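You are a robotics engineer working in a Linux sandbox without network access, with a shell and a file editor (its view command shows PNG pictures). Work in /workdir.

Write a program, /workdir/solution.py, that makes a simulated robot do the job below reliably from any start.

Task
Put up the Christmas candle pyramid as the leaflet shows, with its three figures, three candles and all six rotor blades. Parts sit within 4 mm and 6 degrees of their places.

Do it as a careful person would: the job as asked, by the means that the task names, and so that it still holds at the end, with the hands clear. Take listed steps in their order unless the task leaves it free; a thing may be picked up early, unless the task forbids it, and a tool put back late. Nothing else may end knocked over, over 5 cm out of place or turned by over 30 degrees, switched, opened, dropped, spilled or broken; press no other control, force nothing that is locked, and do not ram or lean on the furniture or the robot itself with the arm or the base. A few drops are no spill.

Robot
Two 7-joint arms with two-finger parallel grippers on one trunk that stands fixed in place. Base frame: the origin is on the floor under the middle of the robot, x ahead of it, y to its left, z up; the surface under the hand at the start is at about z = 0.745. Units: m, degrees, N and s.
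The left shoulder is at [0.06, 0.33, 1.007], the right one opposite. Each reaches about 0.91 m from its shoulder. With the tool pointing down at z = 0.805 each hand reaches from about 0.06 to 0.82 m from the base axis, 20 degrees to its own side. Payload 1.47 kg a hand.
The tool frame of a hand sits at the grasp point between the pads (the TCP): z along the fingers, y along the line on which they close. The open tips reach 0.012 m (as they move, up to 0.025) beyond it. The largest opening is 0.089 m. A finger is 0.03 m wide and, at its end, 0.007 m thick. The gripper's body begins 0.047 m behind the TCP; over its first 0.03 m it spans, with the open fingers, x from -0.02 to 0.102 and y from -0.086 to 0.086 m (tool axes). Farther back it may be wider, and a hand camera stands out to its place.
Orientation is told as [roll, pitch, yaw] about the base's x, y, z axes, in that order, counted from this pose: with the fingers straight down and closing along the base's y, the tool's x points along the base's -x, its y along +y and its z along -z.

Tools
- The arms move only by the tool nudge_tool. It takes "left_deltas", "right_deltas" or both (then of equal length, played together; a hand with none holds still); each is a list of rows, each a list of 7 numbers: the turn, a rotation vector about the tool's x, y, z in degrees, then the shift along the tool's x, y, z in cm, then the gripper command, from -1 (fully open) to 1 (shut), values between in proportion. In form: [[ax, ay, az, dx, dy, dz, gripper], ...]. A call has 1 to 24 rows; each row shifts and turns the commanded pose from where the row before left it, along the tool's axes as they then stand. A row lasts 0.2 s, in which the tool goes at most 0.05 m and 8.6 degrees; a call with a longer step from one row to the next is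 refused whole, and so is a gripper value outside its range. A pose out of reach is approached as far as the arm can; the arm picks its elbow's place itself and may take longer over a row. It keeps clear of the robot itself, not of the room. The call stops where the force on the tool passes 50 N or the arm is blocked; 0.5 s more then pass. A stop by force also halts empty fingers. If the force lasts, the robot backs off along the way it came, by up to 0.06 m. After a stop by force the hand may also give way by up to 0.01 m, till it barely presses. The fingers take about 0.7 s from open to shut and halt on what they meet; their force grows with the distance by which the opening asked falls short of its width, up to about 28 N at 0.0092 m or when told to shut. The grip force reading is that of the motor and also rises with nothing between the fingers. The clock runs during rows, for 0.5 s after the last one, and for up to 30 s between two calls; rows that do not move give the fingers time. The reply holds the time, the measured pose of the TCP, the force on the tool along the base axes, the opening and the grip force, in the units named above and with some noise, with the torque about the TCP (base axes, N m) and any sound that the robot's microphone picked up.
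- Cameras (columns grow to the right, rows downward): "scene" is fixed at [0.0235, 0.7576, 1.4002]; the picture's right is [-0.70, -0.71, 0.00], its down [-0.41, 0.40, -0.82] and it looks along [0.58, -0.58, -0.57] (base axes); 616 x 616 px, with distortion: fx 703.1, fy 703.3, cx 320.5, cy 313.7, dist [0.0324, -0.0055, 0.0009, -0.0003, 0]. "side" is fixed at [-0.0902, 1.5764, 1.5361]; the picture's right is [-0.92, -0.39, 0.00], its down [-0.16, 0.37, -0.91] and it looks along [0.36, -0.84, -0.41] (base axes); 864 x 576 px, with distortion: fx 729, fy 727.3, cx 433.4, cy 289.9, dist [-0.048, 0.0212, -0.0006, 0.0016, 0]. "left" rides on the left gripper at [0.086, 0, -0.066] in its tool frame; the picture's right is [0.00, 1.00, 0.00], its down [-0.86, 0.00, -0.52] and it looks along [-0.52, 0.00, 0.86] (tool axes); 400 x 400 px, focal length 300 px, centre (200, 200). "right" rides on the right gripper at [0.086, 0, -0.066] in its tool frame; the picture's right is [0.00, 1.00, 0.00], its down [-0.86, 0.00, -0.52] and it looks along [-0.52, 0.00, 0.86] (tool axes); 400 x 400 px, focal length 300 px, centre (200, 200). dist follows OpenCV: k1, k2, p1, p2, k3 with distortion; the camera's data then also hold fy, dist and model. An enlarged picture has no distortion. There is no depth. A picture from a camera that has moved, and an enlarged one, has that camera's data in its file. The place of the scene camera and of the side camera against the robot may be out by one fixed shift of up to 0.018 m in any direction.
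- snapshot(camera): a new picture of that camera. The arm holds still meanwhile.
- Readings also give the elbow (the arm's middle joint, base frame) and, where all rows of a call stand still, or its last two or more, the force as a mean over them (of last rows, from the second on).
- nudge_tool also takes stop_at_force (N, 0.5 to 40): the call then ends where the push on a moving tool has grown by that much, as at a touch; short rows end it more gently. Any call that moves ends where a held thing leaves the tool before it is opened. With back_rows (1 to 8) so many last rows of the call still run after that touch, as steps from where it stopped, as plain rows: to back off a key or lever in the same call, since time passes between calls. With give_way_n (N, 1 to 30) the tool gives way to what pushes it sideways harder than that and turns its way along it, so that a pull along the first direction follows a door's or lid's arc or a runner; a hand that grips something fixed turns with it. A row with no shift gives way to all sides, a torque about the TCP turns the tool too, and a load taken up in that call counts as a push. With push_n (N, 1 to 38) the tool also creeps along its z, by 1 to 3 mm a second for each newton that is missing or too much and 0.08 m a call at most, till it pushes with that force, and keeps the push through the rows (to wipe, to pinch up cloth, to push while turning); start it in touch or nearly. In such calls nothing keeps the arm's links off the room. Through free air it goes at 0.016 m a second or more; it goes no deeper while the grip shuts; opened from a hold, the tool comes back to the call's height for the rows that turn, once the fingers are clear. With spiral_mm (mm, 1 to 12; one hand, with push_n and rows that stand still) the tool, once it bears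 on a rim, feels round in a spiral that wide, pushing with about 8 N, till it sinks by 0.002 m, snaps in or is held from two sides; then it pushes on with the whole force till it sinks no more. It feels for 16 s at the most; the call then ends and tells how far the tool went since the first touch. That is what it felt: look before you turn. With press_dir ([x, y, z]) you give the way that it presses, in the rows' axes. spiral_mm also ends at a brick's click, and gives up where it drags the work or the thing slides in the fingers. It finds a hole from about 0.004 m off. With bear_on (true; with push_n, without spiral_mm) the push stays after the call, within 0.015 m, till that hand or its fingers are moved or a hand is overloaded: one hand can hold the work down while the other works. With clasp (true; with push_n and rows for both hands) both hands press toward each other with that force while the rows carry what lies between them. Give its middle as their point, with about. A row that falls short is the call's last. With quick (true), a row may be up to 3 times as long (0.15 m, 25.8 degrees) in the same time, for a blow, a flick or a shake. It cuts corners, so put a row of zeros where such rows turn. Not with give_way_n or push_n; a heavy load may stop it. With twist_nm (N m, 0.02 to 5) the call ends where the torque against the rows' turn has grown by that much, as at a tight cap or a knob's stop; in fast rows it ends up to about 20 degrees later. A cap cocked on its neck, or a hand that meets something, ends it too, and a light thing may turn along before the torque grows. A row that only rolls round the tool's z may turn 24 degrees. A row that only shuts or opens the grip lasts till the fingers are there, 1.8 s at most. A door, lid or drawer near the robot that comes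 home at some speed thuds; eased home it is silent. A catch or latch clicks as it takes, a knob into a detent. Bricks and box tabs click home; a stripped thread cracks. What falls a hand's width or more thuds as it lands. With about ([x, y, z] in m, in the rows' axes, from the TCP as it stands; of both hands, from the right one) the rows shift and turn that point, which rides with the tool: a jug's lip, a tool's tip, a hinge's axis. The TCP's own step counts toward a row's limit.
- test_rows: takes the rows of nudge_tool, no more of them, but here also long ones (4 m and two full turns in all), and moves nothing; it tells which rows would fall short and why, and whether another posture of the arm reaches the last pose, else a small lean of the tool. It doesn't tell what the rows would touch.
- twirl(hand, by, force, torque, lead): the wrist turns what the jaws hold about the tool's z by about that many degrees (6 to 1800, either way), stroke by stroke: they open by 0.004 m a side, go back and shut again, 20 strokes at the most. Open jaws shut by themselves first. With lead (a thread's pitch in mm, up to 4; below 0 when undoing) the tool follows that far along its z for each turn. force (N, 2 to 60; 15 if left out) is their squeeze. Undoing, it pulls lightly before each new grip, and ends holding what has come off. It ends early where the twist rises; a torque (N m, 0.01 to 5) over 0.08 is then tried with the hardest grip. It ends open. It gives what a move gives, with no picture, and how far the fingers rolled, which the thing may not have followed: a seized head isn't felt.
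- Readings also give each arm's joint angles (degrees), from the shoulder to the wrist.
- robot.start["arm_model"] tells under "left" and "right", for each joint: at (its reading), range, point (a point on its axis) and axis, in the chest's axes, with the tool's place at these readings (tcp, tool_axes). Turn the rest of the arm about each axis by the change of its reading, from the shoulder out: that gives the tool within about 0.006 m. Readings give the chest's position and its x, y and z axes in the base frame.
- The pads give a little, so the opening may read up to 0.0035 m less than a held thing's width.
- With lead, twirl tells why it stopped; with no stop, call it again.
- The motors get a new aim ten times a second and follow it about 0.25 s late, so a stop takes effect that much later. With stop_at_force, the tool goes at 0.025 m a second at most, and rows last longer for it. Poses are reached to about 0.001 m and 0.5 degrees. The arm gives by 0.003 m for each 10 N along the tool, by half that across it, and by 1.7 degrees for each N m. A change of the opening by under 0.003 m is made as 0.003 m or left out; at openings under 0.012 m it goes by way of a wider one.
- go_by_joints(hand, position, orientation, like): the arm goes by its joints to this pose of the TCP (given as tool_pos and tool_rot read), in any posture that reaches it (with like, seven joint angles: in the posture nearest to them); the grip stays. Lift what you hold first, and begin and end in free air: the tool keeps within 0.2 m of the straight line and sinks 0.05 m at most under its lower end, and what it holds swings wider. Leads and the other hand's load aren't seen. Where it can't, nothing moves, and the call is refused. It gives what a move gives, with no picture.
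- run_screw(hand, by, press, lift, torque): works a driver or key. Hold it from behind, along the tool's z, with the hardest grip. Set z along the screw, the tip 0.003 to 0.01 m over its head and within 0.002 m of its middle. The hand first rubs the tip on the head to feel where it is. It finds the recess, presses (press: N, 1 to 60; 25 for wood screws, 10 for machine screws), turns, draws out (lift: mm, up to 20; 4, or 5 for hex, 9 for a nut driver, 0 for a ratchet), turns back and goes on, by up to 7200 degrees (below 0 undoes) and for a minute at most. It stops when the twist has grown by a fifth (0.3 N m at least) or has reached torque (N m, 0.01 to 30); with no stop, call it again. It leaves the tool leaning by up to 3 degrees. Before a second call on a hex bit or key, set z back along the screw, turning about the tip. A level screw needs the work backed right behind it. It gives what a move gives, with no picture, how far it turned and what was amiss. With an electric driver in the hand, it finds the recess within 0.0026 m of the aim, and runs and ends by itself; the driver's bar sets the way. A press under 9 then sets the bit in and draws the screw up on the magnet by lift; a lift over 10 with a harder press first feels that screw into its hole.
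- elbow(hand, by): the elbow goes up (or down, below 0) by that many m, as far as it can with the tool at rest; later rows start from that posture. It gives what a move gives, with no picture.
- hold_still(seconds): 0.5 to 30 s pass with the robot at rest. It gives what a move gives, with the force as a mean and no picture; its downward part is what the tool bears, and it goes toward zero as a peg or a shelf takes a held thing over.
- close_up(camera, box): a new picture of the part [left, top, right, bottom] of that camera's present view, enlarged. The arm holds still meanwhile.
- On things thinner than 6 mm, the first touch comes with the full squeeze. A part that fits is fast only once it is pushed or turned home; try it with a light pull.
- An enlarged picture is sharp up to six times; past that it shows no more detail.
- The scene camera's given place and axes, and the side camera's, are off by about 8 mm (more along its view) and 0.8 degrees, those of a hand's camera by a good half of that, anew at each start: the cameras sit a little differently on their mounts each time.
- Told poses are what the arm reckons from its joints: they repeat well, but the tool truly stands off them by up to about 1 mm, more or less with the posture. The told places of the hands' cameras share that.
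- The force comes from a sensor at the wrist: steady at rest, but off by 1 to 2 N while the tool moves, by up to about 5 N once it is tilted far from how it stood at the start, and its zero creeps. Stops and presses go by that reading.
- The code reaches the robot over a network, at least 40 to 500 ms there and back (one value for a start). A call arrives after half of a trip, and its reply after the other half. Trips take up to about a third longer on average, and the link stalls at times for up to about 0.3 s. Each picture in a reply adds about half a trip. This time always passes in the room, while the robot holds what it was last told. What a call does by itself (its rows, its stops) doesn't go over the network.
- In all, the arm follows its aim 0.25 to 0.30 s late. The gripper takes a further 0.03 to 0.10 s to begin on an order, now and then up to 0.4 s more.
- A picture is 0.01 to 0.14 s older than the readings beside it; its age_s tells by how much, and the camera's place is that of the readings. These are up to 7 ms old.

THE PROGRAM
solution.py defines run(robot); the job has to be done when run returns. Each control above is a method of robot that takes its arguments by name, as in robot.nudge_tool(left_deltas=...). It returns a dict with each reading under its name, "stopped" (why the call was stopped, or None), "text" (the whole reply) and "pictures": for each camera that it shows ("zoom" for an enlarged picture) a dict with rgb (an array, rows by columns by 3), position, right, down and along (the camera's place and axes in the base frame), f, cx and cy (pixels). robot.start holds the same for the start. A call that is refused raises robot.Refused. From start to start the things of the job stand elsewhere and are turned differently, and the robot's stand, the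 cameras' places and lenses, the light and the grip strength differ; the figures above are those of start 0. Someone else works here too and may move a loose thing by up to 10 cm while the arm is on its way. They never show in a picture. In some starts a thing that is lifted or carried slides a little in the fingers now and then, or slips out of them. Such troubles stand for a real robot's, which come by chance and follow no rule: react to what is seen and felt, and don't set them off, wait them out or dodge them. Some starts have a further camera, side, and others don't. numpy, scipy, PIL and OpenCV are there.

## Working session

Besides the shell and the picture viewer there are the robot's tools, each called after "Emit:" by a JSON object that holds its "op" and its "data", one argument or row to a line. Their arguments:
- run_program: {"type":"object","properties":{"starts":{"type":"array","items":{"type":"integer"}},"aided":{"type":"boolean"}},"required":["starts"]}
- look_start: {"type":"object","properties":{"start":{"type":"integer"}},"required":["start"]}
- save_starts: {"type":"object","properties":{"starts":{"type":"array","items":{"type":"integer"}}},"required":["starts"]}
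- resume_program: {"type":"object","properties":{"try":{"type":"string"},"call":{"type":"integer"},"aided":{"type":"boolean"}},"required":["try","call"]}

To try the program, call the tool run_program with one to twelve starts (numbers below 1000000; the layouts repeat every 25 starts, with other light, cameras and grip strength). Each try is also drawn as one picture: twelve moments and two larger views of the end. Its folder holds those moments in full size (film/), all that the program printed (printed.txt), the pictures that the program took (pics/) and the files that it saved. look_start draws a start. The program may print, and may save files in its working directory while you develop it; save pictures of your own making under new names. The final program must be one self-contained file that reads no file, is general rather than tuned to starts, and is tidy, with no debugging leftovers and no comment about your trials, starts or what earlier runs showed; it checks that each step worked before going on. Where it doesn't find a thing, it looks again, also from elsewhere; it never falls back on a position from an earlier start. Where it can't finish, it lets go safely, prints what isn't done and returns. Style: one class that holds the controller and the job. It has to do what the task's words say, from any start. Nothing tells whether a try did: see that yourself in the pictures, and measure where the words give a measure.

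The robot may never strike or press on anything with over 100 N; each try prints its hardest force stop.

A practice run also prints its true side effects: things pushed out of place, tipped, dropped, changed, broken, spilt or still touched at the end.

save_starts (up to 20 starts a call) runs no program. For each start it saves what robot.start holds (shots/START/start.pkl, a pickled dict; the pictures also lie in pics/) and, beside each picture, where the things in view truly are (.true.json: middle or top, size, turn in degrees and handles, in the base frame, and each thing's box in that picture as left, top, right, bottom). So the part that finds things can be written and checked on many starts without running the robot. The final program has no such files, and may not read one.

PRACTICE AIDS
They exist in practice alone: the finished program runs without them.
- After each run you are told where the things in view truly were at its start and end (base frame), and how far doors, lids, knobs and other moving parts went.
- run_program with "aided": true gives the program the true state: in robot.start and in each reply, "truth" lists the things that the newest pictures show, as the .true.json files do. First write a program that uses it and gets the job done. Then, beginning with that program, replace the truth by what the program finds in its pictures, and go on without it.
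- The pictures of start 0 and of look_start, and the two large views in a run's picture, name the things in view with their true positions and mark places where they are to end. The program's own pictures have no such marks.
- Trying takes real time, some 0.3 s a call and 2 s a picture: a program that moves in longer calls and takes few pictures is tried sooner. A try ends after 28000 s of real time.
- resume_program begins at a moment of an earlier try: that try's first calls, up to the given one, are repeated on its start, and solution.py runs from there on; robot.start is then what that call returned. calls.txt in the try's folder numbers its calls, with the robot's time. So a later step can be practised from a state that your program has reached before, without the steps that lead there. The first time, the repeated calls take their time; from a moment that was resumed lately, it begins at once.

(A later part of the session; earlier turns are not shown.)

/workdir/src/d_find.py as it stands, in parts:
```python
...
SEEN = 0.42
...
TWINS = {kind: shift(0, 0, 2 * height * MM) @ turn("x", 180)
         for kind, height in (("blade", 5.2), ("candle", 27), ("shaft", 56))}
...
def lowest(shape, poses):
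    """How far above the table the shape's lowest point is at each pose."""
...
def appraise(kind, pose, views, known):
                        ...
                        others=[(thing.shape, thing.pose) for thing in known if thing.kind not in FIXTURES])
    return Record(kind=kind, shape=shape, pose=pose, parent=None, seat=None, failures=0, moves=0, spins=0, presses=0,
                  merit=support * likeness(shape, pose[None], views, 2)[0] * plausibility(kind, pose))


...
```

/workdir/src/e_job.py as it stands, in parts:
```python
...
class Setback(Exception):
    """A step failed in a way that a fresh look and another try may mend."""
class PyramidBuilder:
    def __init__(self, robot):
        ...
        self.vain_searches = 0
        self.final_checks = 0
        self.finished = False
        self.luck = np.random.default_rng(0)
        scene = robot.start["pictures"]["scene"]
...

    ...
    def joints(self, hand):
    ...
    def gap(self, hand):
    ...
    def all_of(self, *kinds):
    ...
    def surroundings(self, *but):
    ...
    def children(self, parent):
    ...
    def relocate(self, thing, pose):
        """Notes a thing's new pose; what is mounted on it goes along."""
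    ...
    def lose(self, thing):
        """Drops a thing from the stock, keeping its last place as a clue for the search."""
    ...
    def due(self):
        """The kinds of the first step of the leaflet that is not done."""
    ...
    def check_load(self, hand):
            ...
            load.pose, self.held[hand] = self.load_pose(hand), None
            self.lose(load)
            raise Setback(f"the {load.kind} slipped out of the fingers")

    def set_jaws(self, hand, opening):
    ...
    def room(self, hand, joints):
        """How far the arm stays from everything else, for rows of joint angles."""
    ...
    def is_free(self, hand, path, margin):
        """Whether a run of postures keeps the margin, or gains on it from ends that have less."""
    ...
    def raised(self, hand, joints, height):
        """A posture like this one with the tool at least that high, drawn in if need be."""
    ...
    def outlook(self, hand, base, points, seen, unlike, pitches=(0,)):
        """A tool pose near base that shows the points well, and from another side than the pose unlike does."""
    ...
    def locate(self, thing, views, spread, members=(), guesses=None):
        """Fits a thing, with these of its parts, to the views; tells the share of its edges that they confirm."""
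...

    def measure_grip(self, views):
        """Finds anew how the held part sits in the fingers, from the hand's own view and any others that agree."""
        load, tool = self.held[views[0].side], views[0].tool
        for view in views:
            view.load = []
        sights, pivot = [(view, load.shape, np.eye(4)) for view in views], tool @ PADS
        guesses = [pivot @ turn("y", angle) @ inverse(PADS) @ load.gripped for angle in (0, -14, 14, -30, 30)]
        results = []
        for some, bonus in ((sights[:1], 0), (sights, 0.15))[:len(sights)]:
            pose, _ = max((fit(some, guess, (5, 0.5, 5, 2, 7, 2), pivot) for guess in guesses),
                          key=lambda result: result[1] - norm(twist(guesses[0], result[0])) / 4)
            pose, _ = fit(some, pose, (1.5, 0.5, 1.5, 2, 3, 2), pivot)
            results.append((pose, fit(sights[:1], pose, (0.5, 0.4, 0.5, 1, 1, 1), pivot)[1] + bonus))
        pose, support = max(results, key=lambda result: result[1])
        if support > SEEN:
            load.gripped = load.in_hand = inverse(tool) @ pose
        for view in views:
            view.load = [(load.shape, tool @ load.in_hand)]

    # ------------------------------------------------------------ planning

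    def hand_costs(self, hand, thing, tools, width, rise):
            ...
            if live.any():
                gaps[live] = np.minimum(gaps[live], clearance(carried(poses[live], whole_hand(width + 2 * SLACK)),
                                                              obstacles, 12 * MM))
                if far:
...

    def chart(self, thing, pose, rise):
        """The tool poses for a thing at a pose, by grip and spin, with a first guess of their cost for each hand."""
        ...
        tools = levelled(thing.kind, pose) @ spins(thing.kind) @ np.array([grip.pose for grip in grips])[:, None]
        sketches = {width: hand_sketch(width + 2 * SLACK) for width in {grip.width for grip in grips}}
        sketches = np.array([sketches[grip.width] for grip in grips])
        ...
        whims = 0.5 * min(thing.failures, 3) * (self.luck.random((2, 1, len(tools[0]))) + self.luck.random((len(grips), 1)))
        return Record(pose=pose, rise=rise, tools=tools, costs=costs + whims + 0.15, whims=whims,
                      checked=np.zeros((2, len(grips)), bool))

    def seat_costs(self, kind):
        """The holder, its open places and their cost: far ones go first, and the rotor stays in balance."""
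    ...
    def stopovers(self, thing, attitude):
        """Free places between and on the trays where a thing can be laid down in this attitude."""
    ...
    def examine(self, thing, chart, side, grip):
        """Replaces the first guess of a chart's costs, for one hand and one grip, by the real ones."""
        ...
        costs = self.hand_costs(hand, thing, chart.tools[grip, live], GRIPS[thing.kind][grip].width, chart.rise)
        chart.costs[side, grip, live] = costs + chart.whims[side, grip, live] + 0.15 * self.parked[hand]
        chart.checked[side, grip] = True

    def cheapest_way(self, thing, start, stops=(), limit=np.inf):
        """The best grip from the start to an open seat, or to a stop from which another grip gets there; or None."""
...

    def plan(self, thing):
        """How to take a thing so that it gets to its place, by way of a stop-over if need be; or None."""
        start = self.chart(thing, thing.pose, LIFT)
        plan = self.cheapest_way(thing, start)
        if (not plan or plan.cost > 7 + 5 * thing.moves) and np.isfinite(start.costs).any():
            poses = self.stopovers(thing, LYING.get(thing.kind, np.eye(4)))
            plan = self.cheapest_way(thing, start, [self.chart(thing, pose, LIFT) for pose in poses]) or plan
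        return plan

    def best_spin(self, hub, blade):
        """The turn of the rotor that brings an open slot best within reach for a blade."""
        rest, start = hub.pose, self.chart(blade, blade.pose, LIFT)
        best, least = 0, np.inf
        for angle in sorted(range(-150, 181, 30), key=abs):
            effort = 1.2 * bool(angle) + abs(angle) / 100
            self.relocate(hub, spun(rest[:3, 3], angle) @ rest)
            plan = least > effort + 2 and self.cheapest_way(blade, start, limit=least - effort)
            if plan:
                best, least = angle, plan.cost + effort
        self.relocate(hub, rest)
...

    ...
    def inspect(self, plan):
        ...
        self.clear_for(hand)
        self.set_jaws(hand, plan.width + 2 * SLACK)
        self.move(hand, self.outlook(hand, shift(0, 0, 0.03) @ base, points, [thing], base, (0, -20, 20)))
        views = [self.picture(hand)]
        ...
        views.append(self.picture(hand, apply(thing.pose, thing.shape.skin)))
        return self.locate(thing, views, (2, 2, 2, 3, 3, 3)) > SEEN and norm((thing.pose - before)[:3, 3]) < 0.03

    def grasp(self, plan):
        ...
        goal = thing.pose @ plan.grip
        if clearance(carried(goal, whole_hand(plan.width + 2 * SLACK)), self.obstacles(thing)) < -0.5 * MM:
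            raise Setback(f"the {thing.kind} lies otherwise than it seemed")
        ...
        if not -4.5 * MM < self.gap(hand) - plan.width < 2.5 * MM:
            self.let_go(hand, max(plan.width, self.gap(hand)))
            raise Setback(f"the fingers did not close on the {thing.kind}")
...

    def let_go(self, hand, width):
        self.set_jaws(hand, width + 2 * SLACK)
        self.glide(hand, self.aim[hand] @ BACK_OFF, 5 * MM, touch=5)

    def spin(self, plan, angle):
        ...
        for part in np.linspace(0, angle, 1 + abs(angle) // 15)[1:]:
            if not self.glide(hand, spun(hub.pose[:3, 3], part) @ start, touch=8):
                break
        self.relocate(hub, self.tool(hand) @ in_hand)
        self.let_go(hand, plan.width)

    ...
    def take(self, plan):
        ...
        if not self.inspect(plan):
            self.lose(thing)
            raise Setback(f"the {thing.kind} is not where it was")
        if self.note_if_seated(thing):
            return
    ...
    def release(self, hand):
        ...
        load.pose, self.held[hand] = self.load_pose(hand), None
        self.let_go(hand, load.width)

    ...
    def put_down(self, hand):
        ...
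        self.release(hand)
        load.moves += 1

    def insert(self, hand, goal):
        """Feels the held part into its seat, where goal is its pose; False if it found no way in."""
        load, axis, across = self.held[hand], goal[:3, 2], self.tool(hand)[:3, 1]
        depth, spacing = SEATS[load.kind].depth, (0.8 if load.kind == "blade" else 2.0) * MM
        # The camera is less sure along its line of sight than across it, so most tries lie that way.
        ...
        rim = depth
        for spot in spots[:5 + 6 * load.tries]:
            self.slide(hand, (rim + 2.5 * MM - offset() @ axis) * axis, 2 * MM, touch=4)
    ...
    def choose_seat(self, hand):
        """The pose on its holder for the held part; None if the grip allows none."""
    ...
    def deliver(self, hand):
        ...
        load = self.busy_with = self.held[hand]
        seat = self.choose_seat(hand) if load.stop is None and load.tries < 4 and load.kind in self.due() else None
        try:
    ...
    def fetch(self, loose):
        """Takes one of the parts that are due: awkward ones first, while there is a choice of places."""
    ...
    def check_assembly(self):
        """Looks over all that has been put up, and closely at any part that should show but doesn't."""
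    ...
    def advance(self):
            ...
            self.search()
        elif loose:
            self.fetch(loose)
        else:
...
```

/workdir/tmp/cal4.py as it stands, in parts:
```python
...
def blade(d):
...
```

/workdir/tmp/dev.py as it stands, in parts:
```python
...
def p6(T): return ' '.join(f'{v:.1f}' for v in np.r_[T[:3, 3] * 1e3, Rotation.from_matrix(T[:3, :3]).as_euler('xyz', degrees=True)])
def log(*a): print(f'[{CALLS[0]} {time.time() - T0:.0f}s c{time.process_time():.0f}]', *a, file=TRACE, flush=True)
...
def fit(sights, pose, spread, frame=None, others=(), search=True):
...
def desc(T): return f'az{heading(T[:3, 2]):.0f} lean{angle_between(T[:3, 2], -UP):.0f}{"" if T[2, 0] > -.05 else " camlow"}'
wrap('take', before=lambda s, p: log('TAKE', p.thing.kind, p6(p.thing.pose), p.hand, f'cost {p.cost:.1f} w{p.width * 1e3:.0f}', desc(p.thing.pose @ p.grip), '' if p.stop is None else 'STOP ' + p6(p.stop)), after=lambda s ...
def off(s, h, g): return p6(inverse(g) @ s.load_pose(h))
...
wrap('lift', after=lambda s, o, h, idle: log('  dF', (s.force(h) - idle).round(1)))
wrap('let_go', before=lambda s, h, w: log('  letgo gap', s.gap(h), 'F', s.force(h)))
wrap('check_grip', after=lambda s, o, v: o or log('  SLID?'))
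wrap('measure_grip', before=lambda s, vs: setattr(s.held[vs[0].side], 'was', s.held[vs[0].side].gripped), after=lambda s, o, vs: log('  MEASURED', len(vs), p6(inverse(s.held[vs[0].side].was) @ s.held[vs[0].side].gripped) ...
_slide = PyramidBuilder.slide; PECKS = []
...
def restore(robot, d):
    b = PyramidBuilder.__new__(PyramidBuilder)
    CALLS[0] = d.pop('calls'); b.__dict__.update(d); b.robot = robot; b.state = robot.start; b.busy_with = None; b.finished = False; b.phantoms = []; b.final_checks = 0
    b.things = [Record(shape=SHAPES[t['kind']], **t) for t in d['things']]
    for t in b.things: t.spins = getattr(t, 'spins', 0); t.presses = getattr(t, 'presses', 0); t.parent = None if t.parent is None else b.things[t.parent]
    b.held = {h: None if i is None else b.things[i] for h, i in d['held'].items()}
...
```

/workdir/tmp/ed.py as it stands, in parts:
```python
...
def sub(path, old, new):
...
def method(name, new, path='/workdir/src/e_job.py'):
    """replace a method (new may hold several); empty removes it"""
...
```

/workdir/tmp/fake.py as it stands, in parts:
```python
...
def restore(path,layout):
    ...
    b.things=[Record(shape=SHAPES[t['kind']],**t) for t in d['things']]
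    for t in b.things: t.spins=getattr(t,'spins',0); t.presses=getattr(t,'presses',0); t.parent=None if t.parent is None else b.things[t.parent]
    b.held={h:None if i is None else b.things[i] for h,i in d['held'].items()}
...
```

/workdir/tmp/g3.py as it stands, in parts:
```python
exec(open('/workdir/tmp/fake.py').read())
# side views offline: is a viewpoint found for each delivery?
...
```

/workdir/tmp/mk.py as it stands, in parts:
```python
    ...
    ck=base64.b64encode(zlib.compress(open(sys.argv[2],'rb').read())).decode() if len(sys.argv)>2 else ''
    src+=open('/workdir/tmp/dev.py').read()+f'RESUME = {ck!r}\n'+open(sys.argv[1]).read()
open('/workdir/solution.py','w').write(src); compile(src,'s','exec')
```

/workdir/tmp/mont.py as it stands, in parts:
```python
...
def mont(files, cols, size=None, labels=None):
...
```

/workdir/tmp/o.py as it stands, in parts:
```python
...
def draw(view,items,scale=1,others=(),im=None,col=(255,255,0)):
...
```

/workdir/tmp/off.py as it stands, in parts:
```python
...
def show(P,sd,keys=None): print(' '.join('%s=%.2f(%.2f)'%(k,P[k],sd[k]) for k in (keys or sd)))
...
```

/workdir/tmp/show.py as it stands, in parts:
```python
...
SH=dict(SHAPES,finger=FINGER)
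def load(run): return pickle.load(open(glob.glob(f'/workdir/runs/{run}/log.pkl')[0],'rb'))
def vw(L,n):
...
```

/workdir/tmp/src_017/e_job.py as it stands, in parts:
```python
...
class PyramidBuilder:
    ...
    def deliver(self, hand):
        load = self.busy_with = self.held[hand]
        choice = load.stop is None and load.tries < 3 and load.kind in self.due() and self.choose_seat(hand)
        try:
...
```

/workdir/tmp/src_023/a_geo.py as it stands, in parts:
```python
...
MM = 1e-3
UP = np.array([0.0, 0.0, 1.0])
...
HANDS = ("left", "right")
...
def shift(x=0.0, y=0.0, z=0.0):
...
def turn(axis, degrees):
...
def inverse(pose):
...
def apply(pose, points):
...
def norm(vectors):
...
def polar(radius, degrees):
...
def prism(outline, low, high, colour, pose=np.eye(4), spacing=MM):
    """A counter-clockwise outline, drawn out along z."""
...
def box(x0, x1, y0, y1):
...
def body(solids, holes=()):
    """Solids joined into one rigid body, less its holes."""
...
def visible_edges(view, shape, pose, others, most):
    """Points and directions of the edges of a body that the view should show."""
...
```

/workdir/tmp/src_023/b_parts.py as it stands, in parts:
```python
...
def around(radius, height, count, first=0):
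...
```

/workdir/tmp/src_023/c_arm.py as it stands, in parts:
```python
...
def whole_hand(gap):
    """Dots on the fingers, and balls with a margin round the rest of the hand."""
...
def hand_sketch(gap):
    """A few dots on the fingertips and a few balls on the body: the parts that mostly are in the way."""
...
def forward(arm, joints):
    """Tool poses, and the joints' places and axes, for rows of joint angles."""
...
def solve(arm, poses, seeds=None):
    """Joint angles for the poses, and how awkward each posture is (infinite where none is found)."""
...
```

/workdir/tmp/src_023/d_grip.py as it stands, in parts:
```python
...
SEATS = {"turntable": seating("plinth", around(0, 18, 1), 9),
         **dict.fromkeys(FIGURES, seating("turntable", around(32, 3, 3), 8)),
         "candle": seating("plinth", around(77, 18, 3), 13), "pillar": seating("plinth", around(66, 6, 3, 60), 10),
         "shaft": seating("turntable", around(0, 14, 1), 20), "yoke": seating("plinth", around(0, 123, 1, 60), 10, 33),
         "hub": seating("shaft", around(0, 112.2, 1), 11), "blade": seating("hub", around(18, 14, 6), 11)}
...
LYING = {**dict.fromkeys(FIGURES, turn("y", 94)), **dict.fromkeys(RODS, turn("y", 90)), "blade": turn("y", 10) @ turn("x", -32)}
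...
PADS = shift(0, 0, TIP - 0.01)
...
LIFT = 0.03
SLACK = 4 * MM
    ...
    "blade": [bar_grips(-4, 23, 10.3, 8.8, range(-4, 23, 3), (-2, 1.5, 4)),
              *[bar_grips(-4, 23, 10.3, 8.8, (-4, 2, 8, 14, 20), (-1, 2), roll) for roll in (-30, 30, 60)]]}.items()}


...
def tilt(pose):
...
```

```bash
cd /workdir; cat > tmp/tw.py <<'E'
exec(open('tmp/show.py').read().split("if __name__")[0])
PEG=body([prism(box(-3.95,3.95,-2.4,2.4),-11,0.5,'pale',spacing=.5*MM)])
ims=[]
for run in sorted(os.listdir('runs')):
    if run<'022' or not os.path.exists(f'runs/{run}/log.pkl') or not os.path.getsize(f'runs/{run}/log.pkl'): continue
    L=load(run)
    for k,F in enumerate(L['fits']):
        if F['sights'][0][1]=='blade' and tuple(F['spread'])==(2,2,2,3,3,3) and tilt(F['pose'])>15:
            V=[vw(L,s[0]) for s in F['sights']]; others=[(SH[a],b) for a,b in F['others']]; out=[]
            for P in (F['pose'],F['pose']@TWINS['blade']):
                p,s=fit([(v,SH['blade'],np.eye(4)) for v in V],P,(1.5,1.5,1.5,2,2,2),others=others)
                n=[len(visible_edges(v,PEG,p,others+[(SH['blade'],p)],500)[0]) for v in V]
                ps=fit([(v,PEG,np.eye(4)) for v in V],p,(.3,.3,.3,.3,.3,.3),others=others+[(SH['blade'],p)],search=False)[1]
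                out.append(f'sup {s:.2f} peg {ps:.2f} n{n} low {lowest(SH["blade"],p)*1e3:.1f} |')
                if run=='026_start32': ims.append(draw(V[-1],[(SH['blade'],p)],1.2,others))
            print(run,k,p6(F['pose'])[2:].round(),*out)
cv2.imwrite('tmp/a.png',mont(ims[2:8],2))
E
OMP_NUM_THREADS=1 python3 tmp/tw.py
```

```text
022_start50 291 [763. -32.  12.  -9.] sup 0.89 peg 0.00 n[24, 0] low 0.7 | sup 0.80 peg 0.12 n[101, 83] low 0.4 |
022_start50 310 [764. -32.  13.  -8.] sup 0.88 peg 0.27 n[37, 0] low 0.9 | sup 0.78 peg 0.10 n[110, 65] low 0.9 |
022_start50 329 [760. -26.  12.  36.] sup 0.89 peg 0.61 n[55, 23] low -2.0 | sup 0.77 peg 0.07 n[126, 94] low -1.9 |
022_start73 206 [764. -32.  13. -39.] sup 0.94 peg 0.00 n[0, 0] low 0.3 | sup 0.83 peg 0.09 n[94, 69] low 0.4 |
023_start52 204 [ 756.  -32.    5. -158.] sup 0.91 peg 0.39 n[29, 25] low 1.0 | sup 0.80 peg 0.38 n[97, 95] low 5.9 |
023_start52 242 [ 755.  -34.    9. -140.] sup 0.87 peg 0.27 n[29, 0] low -1.5 | sup 0.76 peg 0.02 n[108, 99] low -1.5 |
023_start70 261 [762. -34.   8.  32.] sup 0.96 peg 0.00 n[0, 0] low 6.2 | sup 0.86 peg 0.22 n[74, 108] low 6.3 |
023_start70 303 [755. -33.   7.  90.] sup 0.88 peg 0.79 n[42, 45] low 0.4 | sup 0.76 peg 0.23 n[117, 123] low 1.0 |
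023_start70 306 [761. -34.   9.  46.] sup 0.89 peg 0.00 n[23, 0] low 4.8 | sup 0.77 peg 0.08 n[123, 93] low 4.9 |
026_start28 283 [755. -33.   8.  78.] sup 0.87 peg 0.77 n[42, 55] low 0.2 | sup 0.79 peg 0.32 n[118, 127] low 0.4 |
026_start28 286 [761. -33.   8.  46.] sup 0.93 peg 0.00 n[10, 0] low 5.6 | sup 0.83 peg 0.13 n[87, 94] low 6.0 |
026_start28 328 [755. -40.   2.  14.] sup 0.90 peg 0.73 n[44, 53] low -0.1 | sup 0.82 peg 0.22 n[54, 125] low 7.0 |
026_start28 331 [759. -34.   8.  45.] sup 0.84 peg 0.27 n[37, 0] low 3.2 | sup 0.72 peg 0.02 n[125, 104] low 3.4 |
026_start32 425 [757. -33.   9. 179.] sup 0.91 peg 0.24 n[30, 0] low -0.3 | sup 0.79 peg 0.02 n[104, 94] low -0.4 |
026_start32 573 [749. -48. -12. -12.] sup 0.78 peg 0.07 n[69, 56] low -6.2 | sup 0.88 peg 0.71 n[138, 127] low -0.4 |
026_start32 576 [753. -32.   7. 141.] sup 0.84 peg 0.02 n[33, 0] low -3.4 | sup 0.89 peg 0.74 n[117, 107] low -0.9 |
026_start32 658 [755. -33.  -2.  -6.] sup 0.93 peg 0.00 n[0, 10] low -0.6 | sup 0.83 peg 0.03 n[95, 65] low 7.7 |
026_start32 660 [755. -32.  -2.  -6.] sup 0.84 peg 0.09 n[25, 0] low -0.5 | sup 0.75 peg 0.08 n[97, 67] low 7.4 |
026_start41 235 [755. -33.   8.  88.] sup 0.86 peg 0.65 n[39, 39] low -0.4 | sup 0.74 peg 0.15 n[107, 113] low -0.2 |
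026_start41 380 [763. -34.  10.  60.] sup 0.94 peg 0.00 n[0, 0] low 4.6 | sup 0.80 peg 0.11 n[121, 99] low 4.5 |
026_start86 237 [ 759.  -36.    9. -110.] sup 0.86 peg 0.31 n[21, 12] low 1.3 | sup 0.76 peg 0.41 n[96, 94] low 1.5 |
026_start86 240 [ 762.  -35.    9. -110.] sup 0.84 peg 0.80 n[69, 49] low 4.5 | sup 0.73 peg 0.35 n[138, 125] low 4.7 |
026_start86 242 [761. -33.   8. -45.] sup 0.87 peg 0.00 n[0, 0] low 6.0 | sup 0.77 peg 0.15 n[80, 104] low 6.1 |
026_start86 282 [755. -26.  -5. 135.] sup 0.90 peg 0.00 n[24, 0] low -0.8 | sup 0.78 peg 0.12 n[103, 105] low 8.2 |
```

View /workdir/tmp/a.png

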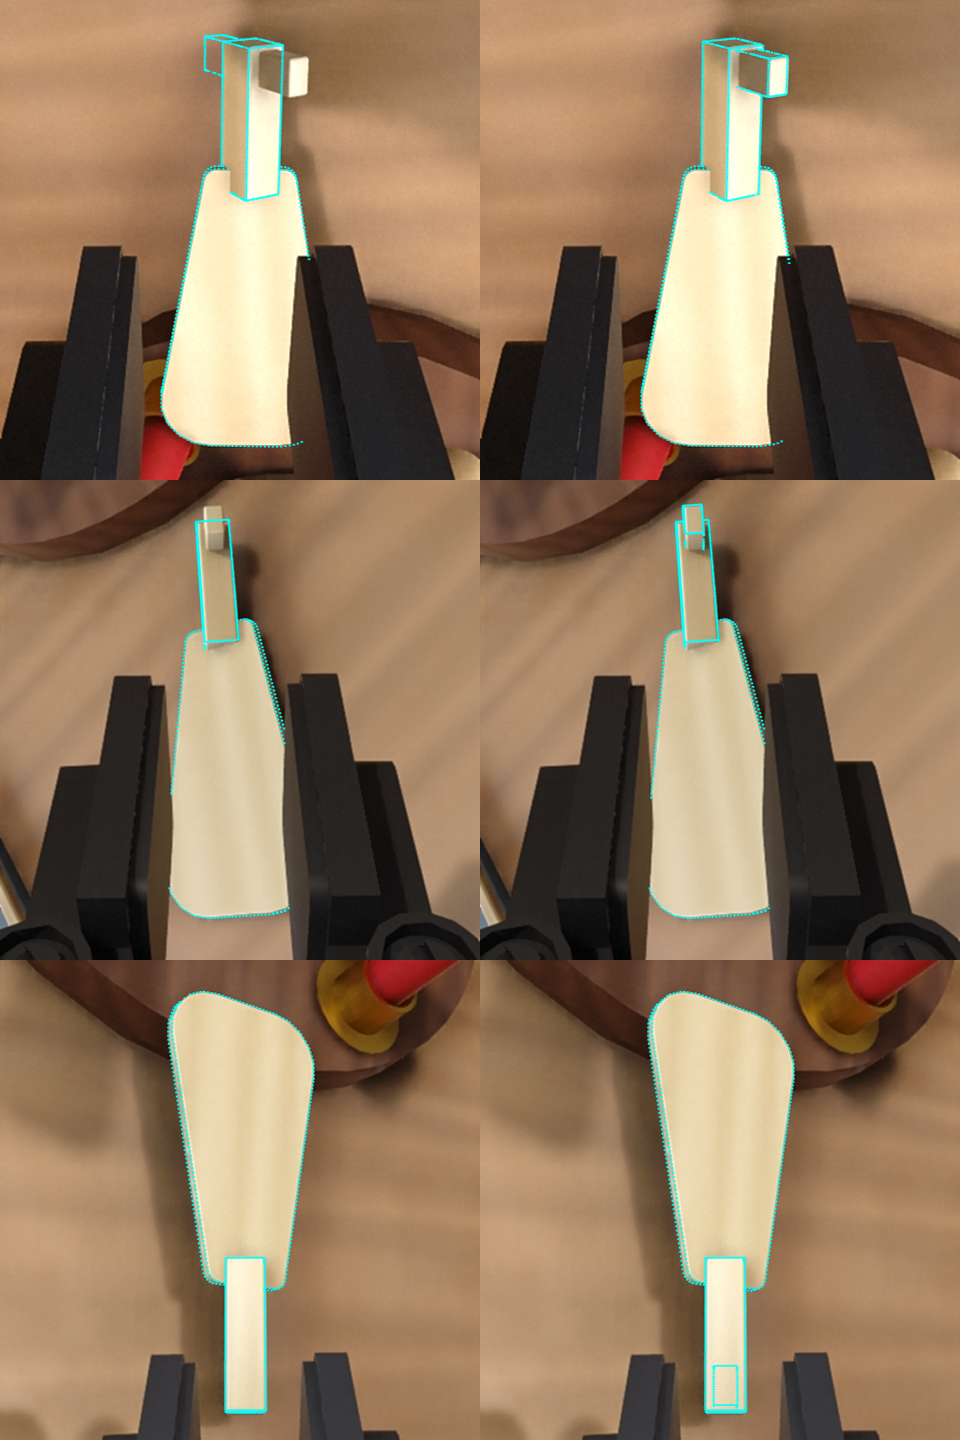

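```bash
cd /workdir; cp -r src tmp/src_026; cat > tmp/e1.py <<'E'
exec(open('/workdir/tmp/ed.py').read())
G='/workdir/src/d_grip.py'; F='/workdir/src/d_find.py'
method('measure_grip','''
    def measure_grip(self, views):
        """Finds anew how the held part sits in the fingers; the hand's own view alone is unsure of depth."""
        load, tool = self.held[views[0].side], views[0].tool
        for view in views:
            view.load = []
        sights, pivot = [(view, load.shape, np.eye(4)) for view in views], tool @ PADS
        reach = 4 if len(views) > 1 else 1.2
        guesses = [pivot @ turn("y", angle) @ inverse(PADS) @ load.gripped for angle in (0, -14, 14, -30, 30)]

        def worth(result):
            moved = norm(apply(result[0] @ inverse(guesses[0]), pivot[:3, 3]) - pivot[:3, 3])
            return result[1] - norm(twist(guesses[0], result[0])) / 3 - moved / (60 * MM)

        pose, support = max((fit(sights, guess, (reach, 0.5, reach, 1.5, 7, 1.5), pivot) for guess in guesses), key=worth)
        if support > 0.85 * SEEN:
            load.gripped = load.in_hand = inverse(tool) @ pose
        for view in views:
            view.load = [(load.shape, tool @ load.in_hand)]
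''')
method('route','''
    def stepped_out(self, hand, joints):
        """A posture a step aside from this one, from which the way up is as free as can be."""
        pose, best, most = forward(self.arms[hand], joints[None])[0][0], joints, -np.inf
        for way in [np.zeros(3)] + [polar(*step) for step in product((0.05, 0.1), range(0, 360, 45))]:
            steps = np.vstack([np.linspace(0 * way, way, 6)[1:], np.linspace(way, way + 0.18 * UP, 13)[1:]])
            path, strain = solve(self.arms[hand], np.array([shift(*step) @ pose for step in steps]), joints)
            worth = self.room(hand, path).min() - 0.03 * norm(way) if np.isfinite(strain[:9]).all() else -np.inf
            if worth > most:
                best, most = path[4], worth
        return best

    def route(self, hand, goal, margin):
        """The lowest way by the joints to the goal posture that keeps the margin, as a list of postures, or None."""
        start = self.joints(hand)
        floor = forward(self.arms[hand], np.array([start, goal]))[0][:, 2, 3].min()
        for aside in (False, True):
            first, last = (self.stepped_out(hand, end) if aside else end for end in (start, goal))
            for rise in (0, 0.03, 0.06, 0.09, 0.13, 0.18, 0.24, 0.32):
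                stops = [start, first, *(self.raised(hand, end, floor + rise) for end in (first, last)), last, goal]
                stops = [start] + [b for a, b in zip(stops, stops[1:]) if np.abs(b - a).max() > 1e-6]
                path = np.vstack([start] + [np.linspace(a, b, 3 + int(np.abs(b - a).max() / 0.02))
                                            for a, b in zip(stops, stops[1:])])
                if self.is_free(hand, path, margin):
                    return stops
        return None
''')
# slack per thing
sub(F,"failures=0, moves=0, spins=0, presses=0,\n                  merit=","slack=SLACK,\n                  failures=0, moves=0, spins=0, presses=0,\n                  merit=")
sub(J,"whole_hand(width + 2 * SLACK)),\n","whole_hand(width + 2 * thing.slack)),\n")
sub(J,"hand_sketch(width + 2 * SLACK)","hand_sketch(width + 2 * thing.slack)")
sub(J,"self.set_jaws(hand, plan.width + 2 * SLACK)\n        self.move","self.set_jaws(hand, plan.width + 2 * thing.slack)\n        self.move")
sub(J,"whole_hand(plan.width + 2 * SLACK)","whole_hand(plan.width + 2 * thing.slack)")
sub(J,"self.let_go(hand, max(plan.width, self.gap(hand)))","self.let_go(hand, thing, max(plan.width, self.gap(hand)))")
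sub(J,"    def let_go(self, hand, width):\n        self.set_jaws(hand, width + 2 * SLACK)","    def let_go(self, hand, thing, width):\n        self.set_jaws(hand, width + 2 * thing.slack)")
sub(J,"self.relocate(hub, self.tool(hand) @ in_hand)\n        self.let_go(hand, plan.width)","self.relocate(hub, self.tool(hand) @ in_hand)\n        self.let_go(hand, hub, plan.width)")
sub(J,"touch=8)\n        self.let_go(hand, plan.width)","touch=8)\n        self.let_go(hand, thing, plan.width)")
sub(J,"self.let_go(hand, load.width)","self.let_go(hand, load, load.width)")
method('cheapest_way','''
    def cheapest_way(self, thing, start, stops=(), limit=np.inf, blind=False):
        """The best grip from the start to an open seat, or to a stop from which another grip gets there; or None.

        A blind way need only get to a stop.
        """
        holder, seats, extras = self.seat_costs(thing.kind)
        ends = [self.chart(thing, holder.pose @ seat, SEATS[thing.kind].free + 0.02) for seat in seats]
        grips, charts, first_stop = GRIPS[thing.kind], [start, *ends, *stops], len(ends) + 1
        own = np.array([grip.cost for grip in grips])
        exact = np.where([grip.exact for grip in grips], own, np.inf)
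        best = np.array([chart.costs.min(-1) for chart in charts])
        for _ in range(500):
            finishes = best[1:first_stop] + extras[:, None, None] + exact
            onward = best[first_stop:] + finishes.min(0)
            rest = 0 if blind else onward.min((1, 2), keepdims=True)
            totals = best[0] + np.vstack([best[:1] + np.inf, finishes, best[first_stop:] + own + rest + 1.5])
            if totals.min() >= limit:
                break
            target, side, grip = np.unravel_index(np.argmin(totals), totals.shape)
            needs = [(0, side, grip), (target, side, grip)]
            if target >= first_stop and not blind:
                second = np.unravel_index(np.argmin(onward[target - first_stop]), best[0].shape)
                needs += [(target, *second), (1 + np.argmin(finishes[:, second[0], second[1]]), *second)]
            unchecked = next((need for need in needs if not charts[need[0]].checked[need[1:]]), None)
            if unchecked is None:
                tool = start.tools[grip, np.argmin(start.costs[side, grip])]
                return Record(cost=totals.min(), hand=HANDS[side], thing=thing, width=grips[grip].width,
                              grip=inverse(thing.pose) @ tool, stop=charts[target].pose if target >= first_stop else None)
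            self.examine(thing, charts[unchecked[0]], *unchecked[1:])
            best[unchecked] = charts[unchecked[0]].costs[unchecked[1:]].min()
        return None
''')
method('plan','''
    def plan(self, thing):
        """How to take a thing so that it gets to its place, by way of a stop-over if need be; or None."""
        def stops(*attitudes):
            return [self.chart(thing, pose, LIFT) for attitude in attitudes for pose in self.stopovers(thing, attitude)]

        for thing.slack in (SLACK, SLACK / 2):
            start = self.chart(thing, thing.pose, LIFT)
            if not np.isfinite(start.costs).any():
                continue
            plan = self.cheapest_way(thing, start)
            if not plan or plan.cost > 7 + 5 * thing.moves:
                plan = self.cheapest_way(thing, start, stops(LYING.get(thing.kind, np.eye(4)))) or plan
            if not plan and thing.kind == "blade" and tilt(thing.pose) > 90:
                plan = self.cheapest_way(thing, start, stops(*ON_TIP), blind=True)
            if plan:
                return plan
        return None
''')
sub(G,'DROOP = ','# A blade that is let go like this, standing on its tip, falls over onto its right side.\nON_TIP = [turn("y", slope) for slope in (55, 70)]\nDROOP = ')
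sub(G,"(-1, 2), roll) for roll in (-30, 30, 60)]]}.items()}","(-1, 2), roll)\n                for roll in (-30, 30, 60, 180, 210)]]}.items()}")
sub(J,"        load.moves += 1\n","        load.moves += 1\n        if load.kind == \"blade\" and tilt(load.pose) > 45:\n            self.lose(load)\n")
sub(J,'''        return self.locate(thing, views, (2, 2, 2, 3, 3, 3)) > SEEN and norm((thing.pose - before)[:3, 3]) < 0.03
''','''        if self.locate(thing, views, (2, 2, 2, 3, 3, 3)) < SEEN or norm((thing.pose - before)[:3, 3]) > 0.03:
            return False
        if thing.kind == "blade" and tilt(thing.pose) > 15 and self.turned_over(thing, views):
            raise Setback("the blade lies the other way up")
        return True

    def turned_over(self, blade, views):
        """Whether close views show a blade's peg on its other side; if so, notes that."""
        sights, others = [(view, blade.shape, np.eye(4)) for view in views], self.surroundings(blade)
        (_, support), (pose, other_support) = (fit(sights, guess, (1.5, 1.5, 1.5, 2, 2, 2), others=others)
                                               for guess in (blade.pose, blade.pose @ TWINS["blade"]))
        if other_support > support + 0.015:
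            blade.pose = pose
        return blade.pose is pose
''')
# after a fall, look over the assembly
sub(J,"        self.final_checks = 0\n","        self.final_checks = 0\n        self.shaken = False\n")
sub(J,'''            self.lose(load)
            raise Setback(f"the {load.kind} slipped''','''            self.lose(load)
            self.shaken = True
            raise Setback(f"the {load.kind} slipped''')
sub(J,'''            self.lose(thing)
            raise Setback(f"the {thing.kind} is not where it should be")''','''            self.lose(thing)
            self.shaken = True
            raise Setback(f"the {thing.kind} is not where it should be")''')
sub(J,'''        elif loose:
            self.fetch(loose)''','''        elif loose and self.shaken and self.children(self.all_of("plinth")[0]):
            self.shaken = False
            self.check_assembly()
        elif loose:
            self.fetch(loose)''')
# the search for the hole
sub(J,'(0.8 if load.kind == "blade" else 2.0) * MM','(1.1 if load.kind == "blade" else 2.0) * MM')
sub(J,"        for spot in spots[:5 + 6 * load.tries]:","        for spot in spots[:5 + 4 * load.tries]:")
sub(J,"load.tries < 4 and load.kind in self.due()","load.tries < 3 and load.kind in self.due()")
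D='/workdir/tmp/dev.py'
sub(D,"lambda s, h, w: log('  letgo","lambda s, h, t, w: log('  letgo")
sub(D,"b.final_checks = 0","b.final_checks = 0; b.shaken = d.get('shaken', False)")
sub(D,"for t in b.things: t.spins =","for t in b.things: t.slack = getattr(t, 'slack', SLACK); t.spins =")
sub(D,"w{p.width * 1e3:.0f}'","w{p.width * 1e3:.0f} s{p.thing.slack * 1e3:.0f}'")
sub('/workdir/tmp/fake.py',"for t in b.things: t.spins=","for t in b.things: t.slack=getattr(t,'slack',SLACK); t.spins=")
E
python3 tmp/e1.py; cat > tmp/t5.py <<'E'
exec(open('tmp/fake.py').read())
r,b=restore('runs/026_start32/ck997.pkl',32)
h='left'; load=b.held[h]
seat=b.choose_seat(h); holder=b.all_of('hub')[0]
def hover(x): return holder.pose@seat@shift(0,0,.011+x)@inverse(load.in_hand)
mouth=(holder.pose@seat@np.array(around(8,11,8)))[:,:3,3]
P=b.outlook(h,hover(.035),mouth,[holder],hover(.01),(0,-25,25)); r.talk=True; t=time.time(); print(b.reach(h,P),time.time()-t)
def show(p): print(p and (round(p.cost,1),p.hand,desc(p.thing.pose@p.grip),p.width,p.thing.slack,None if p.stop is None else (p6(p.stop),desc(p.stop@p.grip))),round(time.time()-t,1))
r,b=restore('runs/026_start41/ck1001.pkl',41); bl=[t for t in b.all_of('blade') if not t.parent][0]; t=time.time(); show(b.plan(bl))
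r,b=restore('runs/026_start32/ck875.pkl',32); bl=[t for t in b.all_of('blade') if not t.parent][0]; bl.pose=shift(0,0,-.007)@bl.pose@TWINS['blade']; bl.pose=shift(0,0,-lowest(bl.shape,bl.pose))@bl.pose;  t=time.time(); show(b.plan(bl))
r,b=restore('runs/026_start32/ck851.pkl',32); bl=[t for t in b.all_of('blade') if not t.parent][0]; bl.pose=bl.pose@TWINS['blade'];  t=time.time(); show(b.plan(bl))
print(len(GRIPS['blade']))
E
OMP_NUM_THREADS=1 python3 tmp/t5.py
```

```text
  hop 998 left [ 28.  32.   2. 143.  -4. -50.  41.] -> [ 22.  28.   1. 160.  -9. -63.  39.] [460. 112. 811.]
  hop 999 left [ 22.  28.   1. 160.  -9. -63.  39.] -> [ 31.  -2.  -7. 160.  -9. -33.  40.] [490. 101. 932.]
  hop 1000 left [ 31.  -2.  -7. 160.  -9. -33.  40.] -> [ 40. -32. -14. 160.  -9.  -3.  40.] [ 460.  112. 1051.]
  hop 1001 left [ 40. -32. -14. 160.  -9.  -3.  40.] -> [ 29. -15.  -8. 137.  13.  17.  -4.] [ 549.  142. 1043.]
  hop 1002 left [ 29. -15.  -8. 137.  13.  17.  -4.] -> [ 19.   2.  -3. 115.  34.  38. -48.] [ 606.  118. 1032.]
  hop 1003 left [ 19.   2.  -3. 115.  34.  38. -48.] -> [  8.  19.   3.  93.  56.  58. -92.] [ 656.   68. 1051.]
  hop 1004 left [  8.  19.   3.  93.  56.  58. -92.] -> [   9.   23.    4.   98.   60.   53. -101.] [656.  68. 981.]
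  hop 1005 left [   9.   23.    4.   98.   60.   53. -101.] -> [ 14.  25.   4.  95.  61.  49. -97.] [656.  18. 981.]
True 3.354149103164673
None 2.9
None 7.3
None 3.5
501
```

```bash
cd /workdir; cat > tmp/t4.py <<'E'
exec(open('tmp/fake.py').read())
import time
G=GRIPS['blade']
def starts(b,bl):
    st=b.chart(bl,bl.pose,LIFT); print('first',np.isfinite(st.costs).sum((1,2))); ok=[]
    for side in (0,1):
        for g in np.flatnonzero(np.isfinite(st.costs[side]).any(1)):
            b.examine(bl,st,side,g)
            if np.isfinite(st.costs[side,g,0]): ok.append((side,g))
    d={}
    for s,g in ok: d.setdefault((s,desc(st.tools[g,0]),G[g].exact,round(G[g].width*1e3)),[]).append(st.costs[s,g,0])
    print({k:(len(v),round(min(v),1)) for k,v in d.items()}); return st,ok
r,b=restore('runs/026_start41/ck1001.pkl',41); bl=[t for t in b.all_of('blade') if not t.parent][0]; bl.slack=2*MM; bl.failures=0
st,ok=starts(b,bl)
r,b=restore('runs/026_start32/ck875.pkl',32); bl=[t for t in b.all_of('blade') if not t.parent][0]; bl.pose=shift(0,0,-.007)@bl.pose@TWINS['blade']; bl.pose=shift(0,0,-lowest(bl.shape,bl.pose))@bl.pose; bl.failures=0
st,ok=starts(b,bl)
for att in ON_TIP:
    P=b.stopovers(bl,att); print(len(P),[p6(p)[:3].round() for p in P[::8]]); n=0
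    for p in P:
        c=b.chart(bl,p,LIFT)
        for s,g in ok:
            if np.isfinite(c.costs[s,g,0]): n+=1; b.examine(bl,c,s,g); print(s,g,desc(st.tools[g,0]),desc(c.tools[g,0]),c.costs[s,g]) if n<6 else 0
    print(n,sorted({round(float(c.tools[g,0,2,2]),2) for s,g in ok}))
E
OMP_NUM_THREADS=1 python3 tmp/t4.py
```

```text
first [ 0 43]
{(1, 'az20 ln24', True, 9): (1, np.float64(1.6)), (1, 'az20 ln24L', True, 9): (1, np.float64(1.6))}
first [54 36]
{(0, 'az-4 ln47L', False, 9): (4, np.float64(1.7)), (0, 'az76 ln34', False, 9): (3, np.float64(0.9)), (0, 'az76 ln34L', False, 9): (3, np.float64(1.0)), (0, 'az21 ln35', False, 9): (4, np.float64(1.0)), (0, 'az7 ln40', False, 9): (8, np.float64(1.0)), (0, 'az-4 ln47', False, 9): (6, np.float64(1.5)), (0, 'az-12 ln54', False, 9): (6, np.float64(0.6)), (0, 'az-20 ln62', False, 9): (6, np.float64(0.5)), (1, 'az-4 ln47L', False, 9): (6, np.float64(0.9)), (1, 'az7 ln40L', False, 9): (8, np.float64(1.0)), (1, 'az76 ln34', False, 9): (3, np.float64(1.4)), (1, 'az76 ln34L', False, 9): (3, np.float64(1.1)), (1, 'az21 ln35', False, 9): (4, np.float64(1.0)), (1, 'az7 ln40', False, 9): (8, np.float64(1.8))}
32 [array([571., 335., 830.]), array([646., 268., 830.]), array([521., -67., 824.]), array([521.,  67., 824.])]
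0 [0.17, 0.64, 0.77, 0.87, 0.94, 0.98]
32 [array([582., 335., 841.]), array([656., 268., 841.]), array([531., -67., 835.]), array([531.,  67., 835.])]
0 [-0.09, 0.42, 0.57, 0.71, 0.82, 0.91]
```

```bash
cd /workdir; cat > tmp/e2.py <<'E'
exec(open('/workdir/tmp/ed.py').read())
G='/workdir/src/d_grip.py'; F='/workdir/src/d_find.py'
method('cheapest_way','''
    def seat_charts(self, thing):
        """Charts of the open seats; only exact grips will do there."""
        holder, seats, extras = self.seat_costs(thing.kind)
        inexact = np.where([grip.exact for grip in GRIPS[thing.kind]], 0, np.inf)[:, None]
        return [self.chart(thing, holder.pose @ seat, SEATS[thing.kind].free + 0.02, extra + inexact, True)
                for seat, extra in zip(seats, extras)]

    def stop_charts(self, thing, *attitudes):
        return [self.chart(thing, pose, LIFT, 1.5) for attitude in attitudes for pose in self.stopovers(thing, attitude)]

    def cheapest_way(self, thing, start, ends, stops=(), limit=np.inf):
        """The best grip from the start to one of the ends, or to a stop from which another grip gets there; or None."""
        grips, charts, first_stop = GRIPS[thing.kind], [start, *ends, *stops], len(ends) + 1
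        own = np.array([grip.cost for grip in grips])
        best = np.array([chart.costs.min(-1) for chart in charts])
        for _ in range(500 if ends else 0):
            finishes = best[1:first_stop] + own
            onward = best[first_stop:] + finishes.min(0)
            totals = best[0] + np.vstack([best[:1] + np.inf, finishes,
                                          best[first_stop:] + own + onward.min((1, 2), keepdims=True)])
            if totals.min() >= limit:
                break
            target, side, grip = np.unravel_index(np.argmin(totals), totals.shape)
            needs = [(0, side, grip), (target, side, grip)]
            if target >= first_stop:
                second = np.unravel_index(np.argmin(onward[target - first_stop]), best[0].shape)
                needs += [(target, *second), (1 + np.argmin(finishes[:, second[0], second[1]]), *second)]
            unchecked = next((need for need in needs if not charts[need[0]].checked[need[1:]]), None)
            if unchecked is None:
                tool = start.tools[grip, np.argmin(start.costs[side, grip])]
                return Record(cost=totals.min(), hand=HANDS[side], thing=thing, width=grips[grip].width,
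                              grip=inverse(thing.pose) @ tool, stop=None if charts[target].is_seat else charts[target].pose)
            self.examine(thing, charts[unchecked[0]], *unchecked[1:])
            best[unchecked] = charts[unchecked[0]].costs[unchecked[1:]].min()
        return None
''')
method('plan','''
    def plan_from(self, thing, start):
        """The way to a seat, by a stop-over if need be; failing that, to any place where the thing lies better."""
        if thing.kind == "blade" and tilt(thing.pose) > 100:
            ends = self.stop_charts(thing, *ON_TIP)
            return (self.cheapest_way(thing, start, ends)
                    or self.cheapest_way(thing, start, ends, self.stop_charts(thing, ON_BACK)))
        seats = self.seat_charts(thing)
        plan = self.cheapest_way(thing, start, seats)
        if plan and plan.cost < 7 + 5 * thing.moves:
            return plan
        stops = self.stop_charts(thing, LYING.get(thing.kind, np.eye(4)))
        return self.cheapest_way(thing, start, seats, stops) or plan or self.cheapest_way(thing, start, stops)

    def plan(self, thing):
        """How to take a thing, with the jaws less wide open if there is no other way; or None."""
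        for thing.slack in (SLACK, SLACK / 2):
            start = self.chart(thing, thing.pose, LIFT)
            plan = np.isfinite(start.costs).any() and self.plan_from(thing, start)
            if plan:
                return plan
        return None
''')
sub(J,"    def chart(self, thing, pose, rise):","    def chart(self, thing, pose, rise, extra=0.0, is_seat=False):")
sub(J,"""        return Record(pose=pose, rise=rise, tools=tools, costs=costs + whims + 0.15, whims=whims,
                      checked=np.zeros((2, len(grips)), bool))""","""        return Record(pose=pose, rise=rise, tools=tools, costs=costs + whims + extra + 0.15, extras=whims + extra,
                      is_seat=is_seat, checked=np.zeros((2, len(grips)), bool))""")
sub(J,"chart.whims[side, grip, live]","chart.extras[side, grip, live]")
sub(J,"self.cheapest_way(blade, start, limit=least - effort)","self.cheapest_way(blade, start, self.seat_charts(blade), limit=least - effort)")
sub(G,'DROOP = ','ON_BACK = turn("y", 6) @ turn("x", 148)\nDROOP = ')
sub(J,'if load.kind == "blade" and tilt(load.pose) > 45:','if load.kind == "blade" and abs(load.pose[2, 0]) > 0.6:')
E
python3 tmp/e2.py; sed -i '2,7d' tmp/t5.py; cat >> tmp/t5.py <<'E'
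p=b.plan(bl)
for i in range(3):
    if not p or p.stop is None: break
    bl.pose=p.stop; bl.moves+=1; t=time.time(); p=b.plan(bl); show(p)
E
OMP_NUM_THREADS=1 python3 tmp/t5.py
```

```text
(np.float64(7.9), 'right', 'az20 ln24L', np.float64(0.0088), 0.002, (array([784.71, -97.85, 758.36, -32.  ,  10.  , 135.  ]), 'az57 ln32')) 3.0
(np.float64(14.5), 'left', 'az76 ln34', np.float64(0.008800000000000002), 0.004, (array([504.  , -65.47, 760.46, 148.  ,   6.  ,   0.  ]), 'az-55 ln36')) 3.1
None 3.0
501
```

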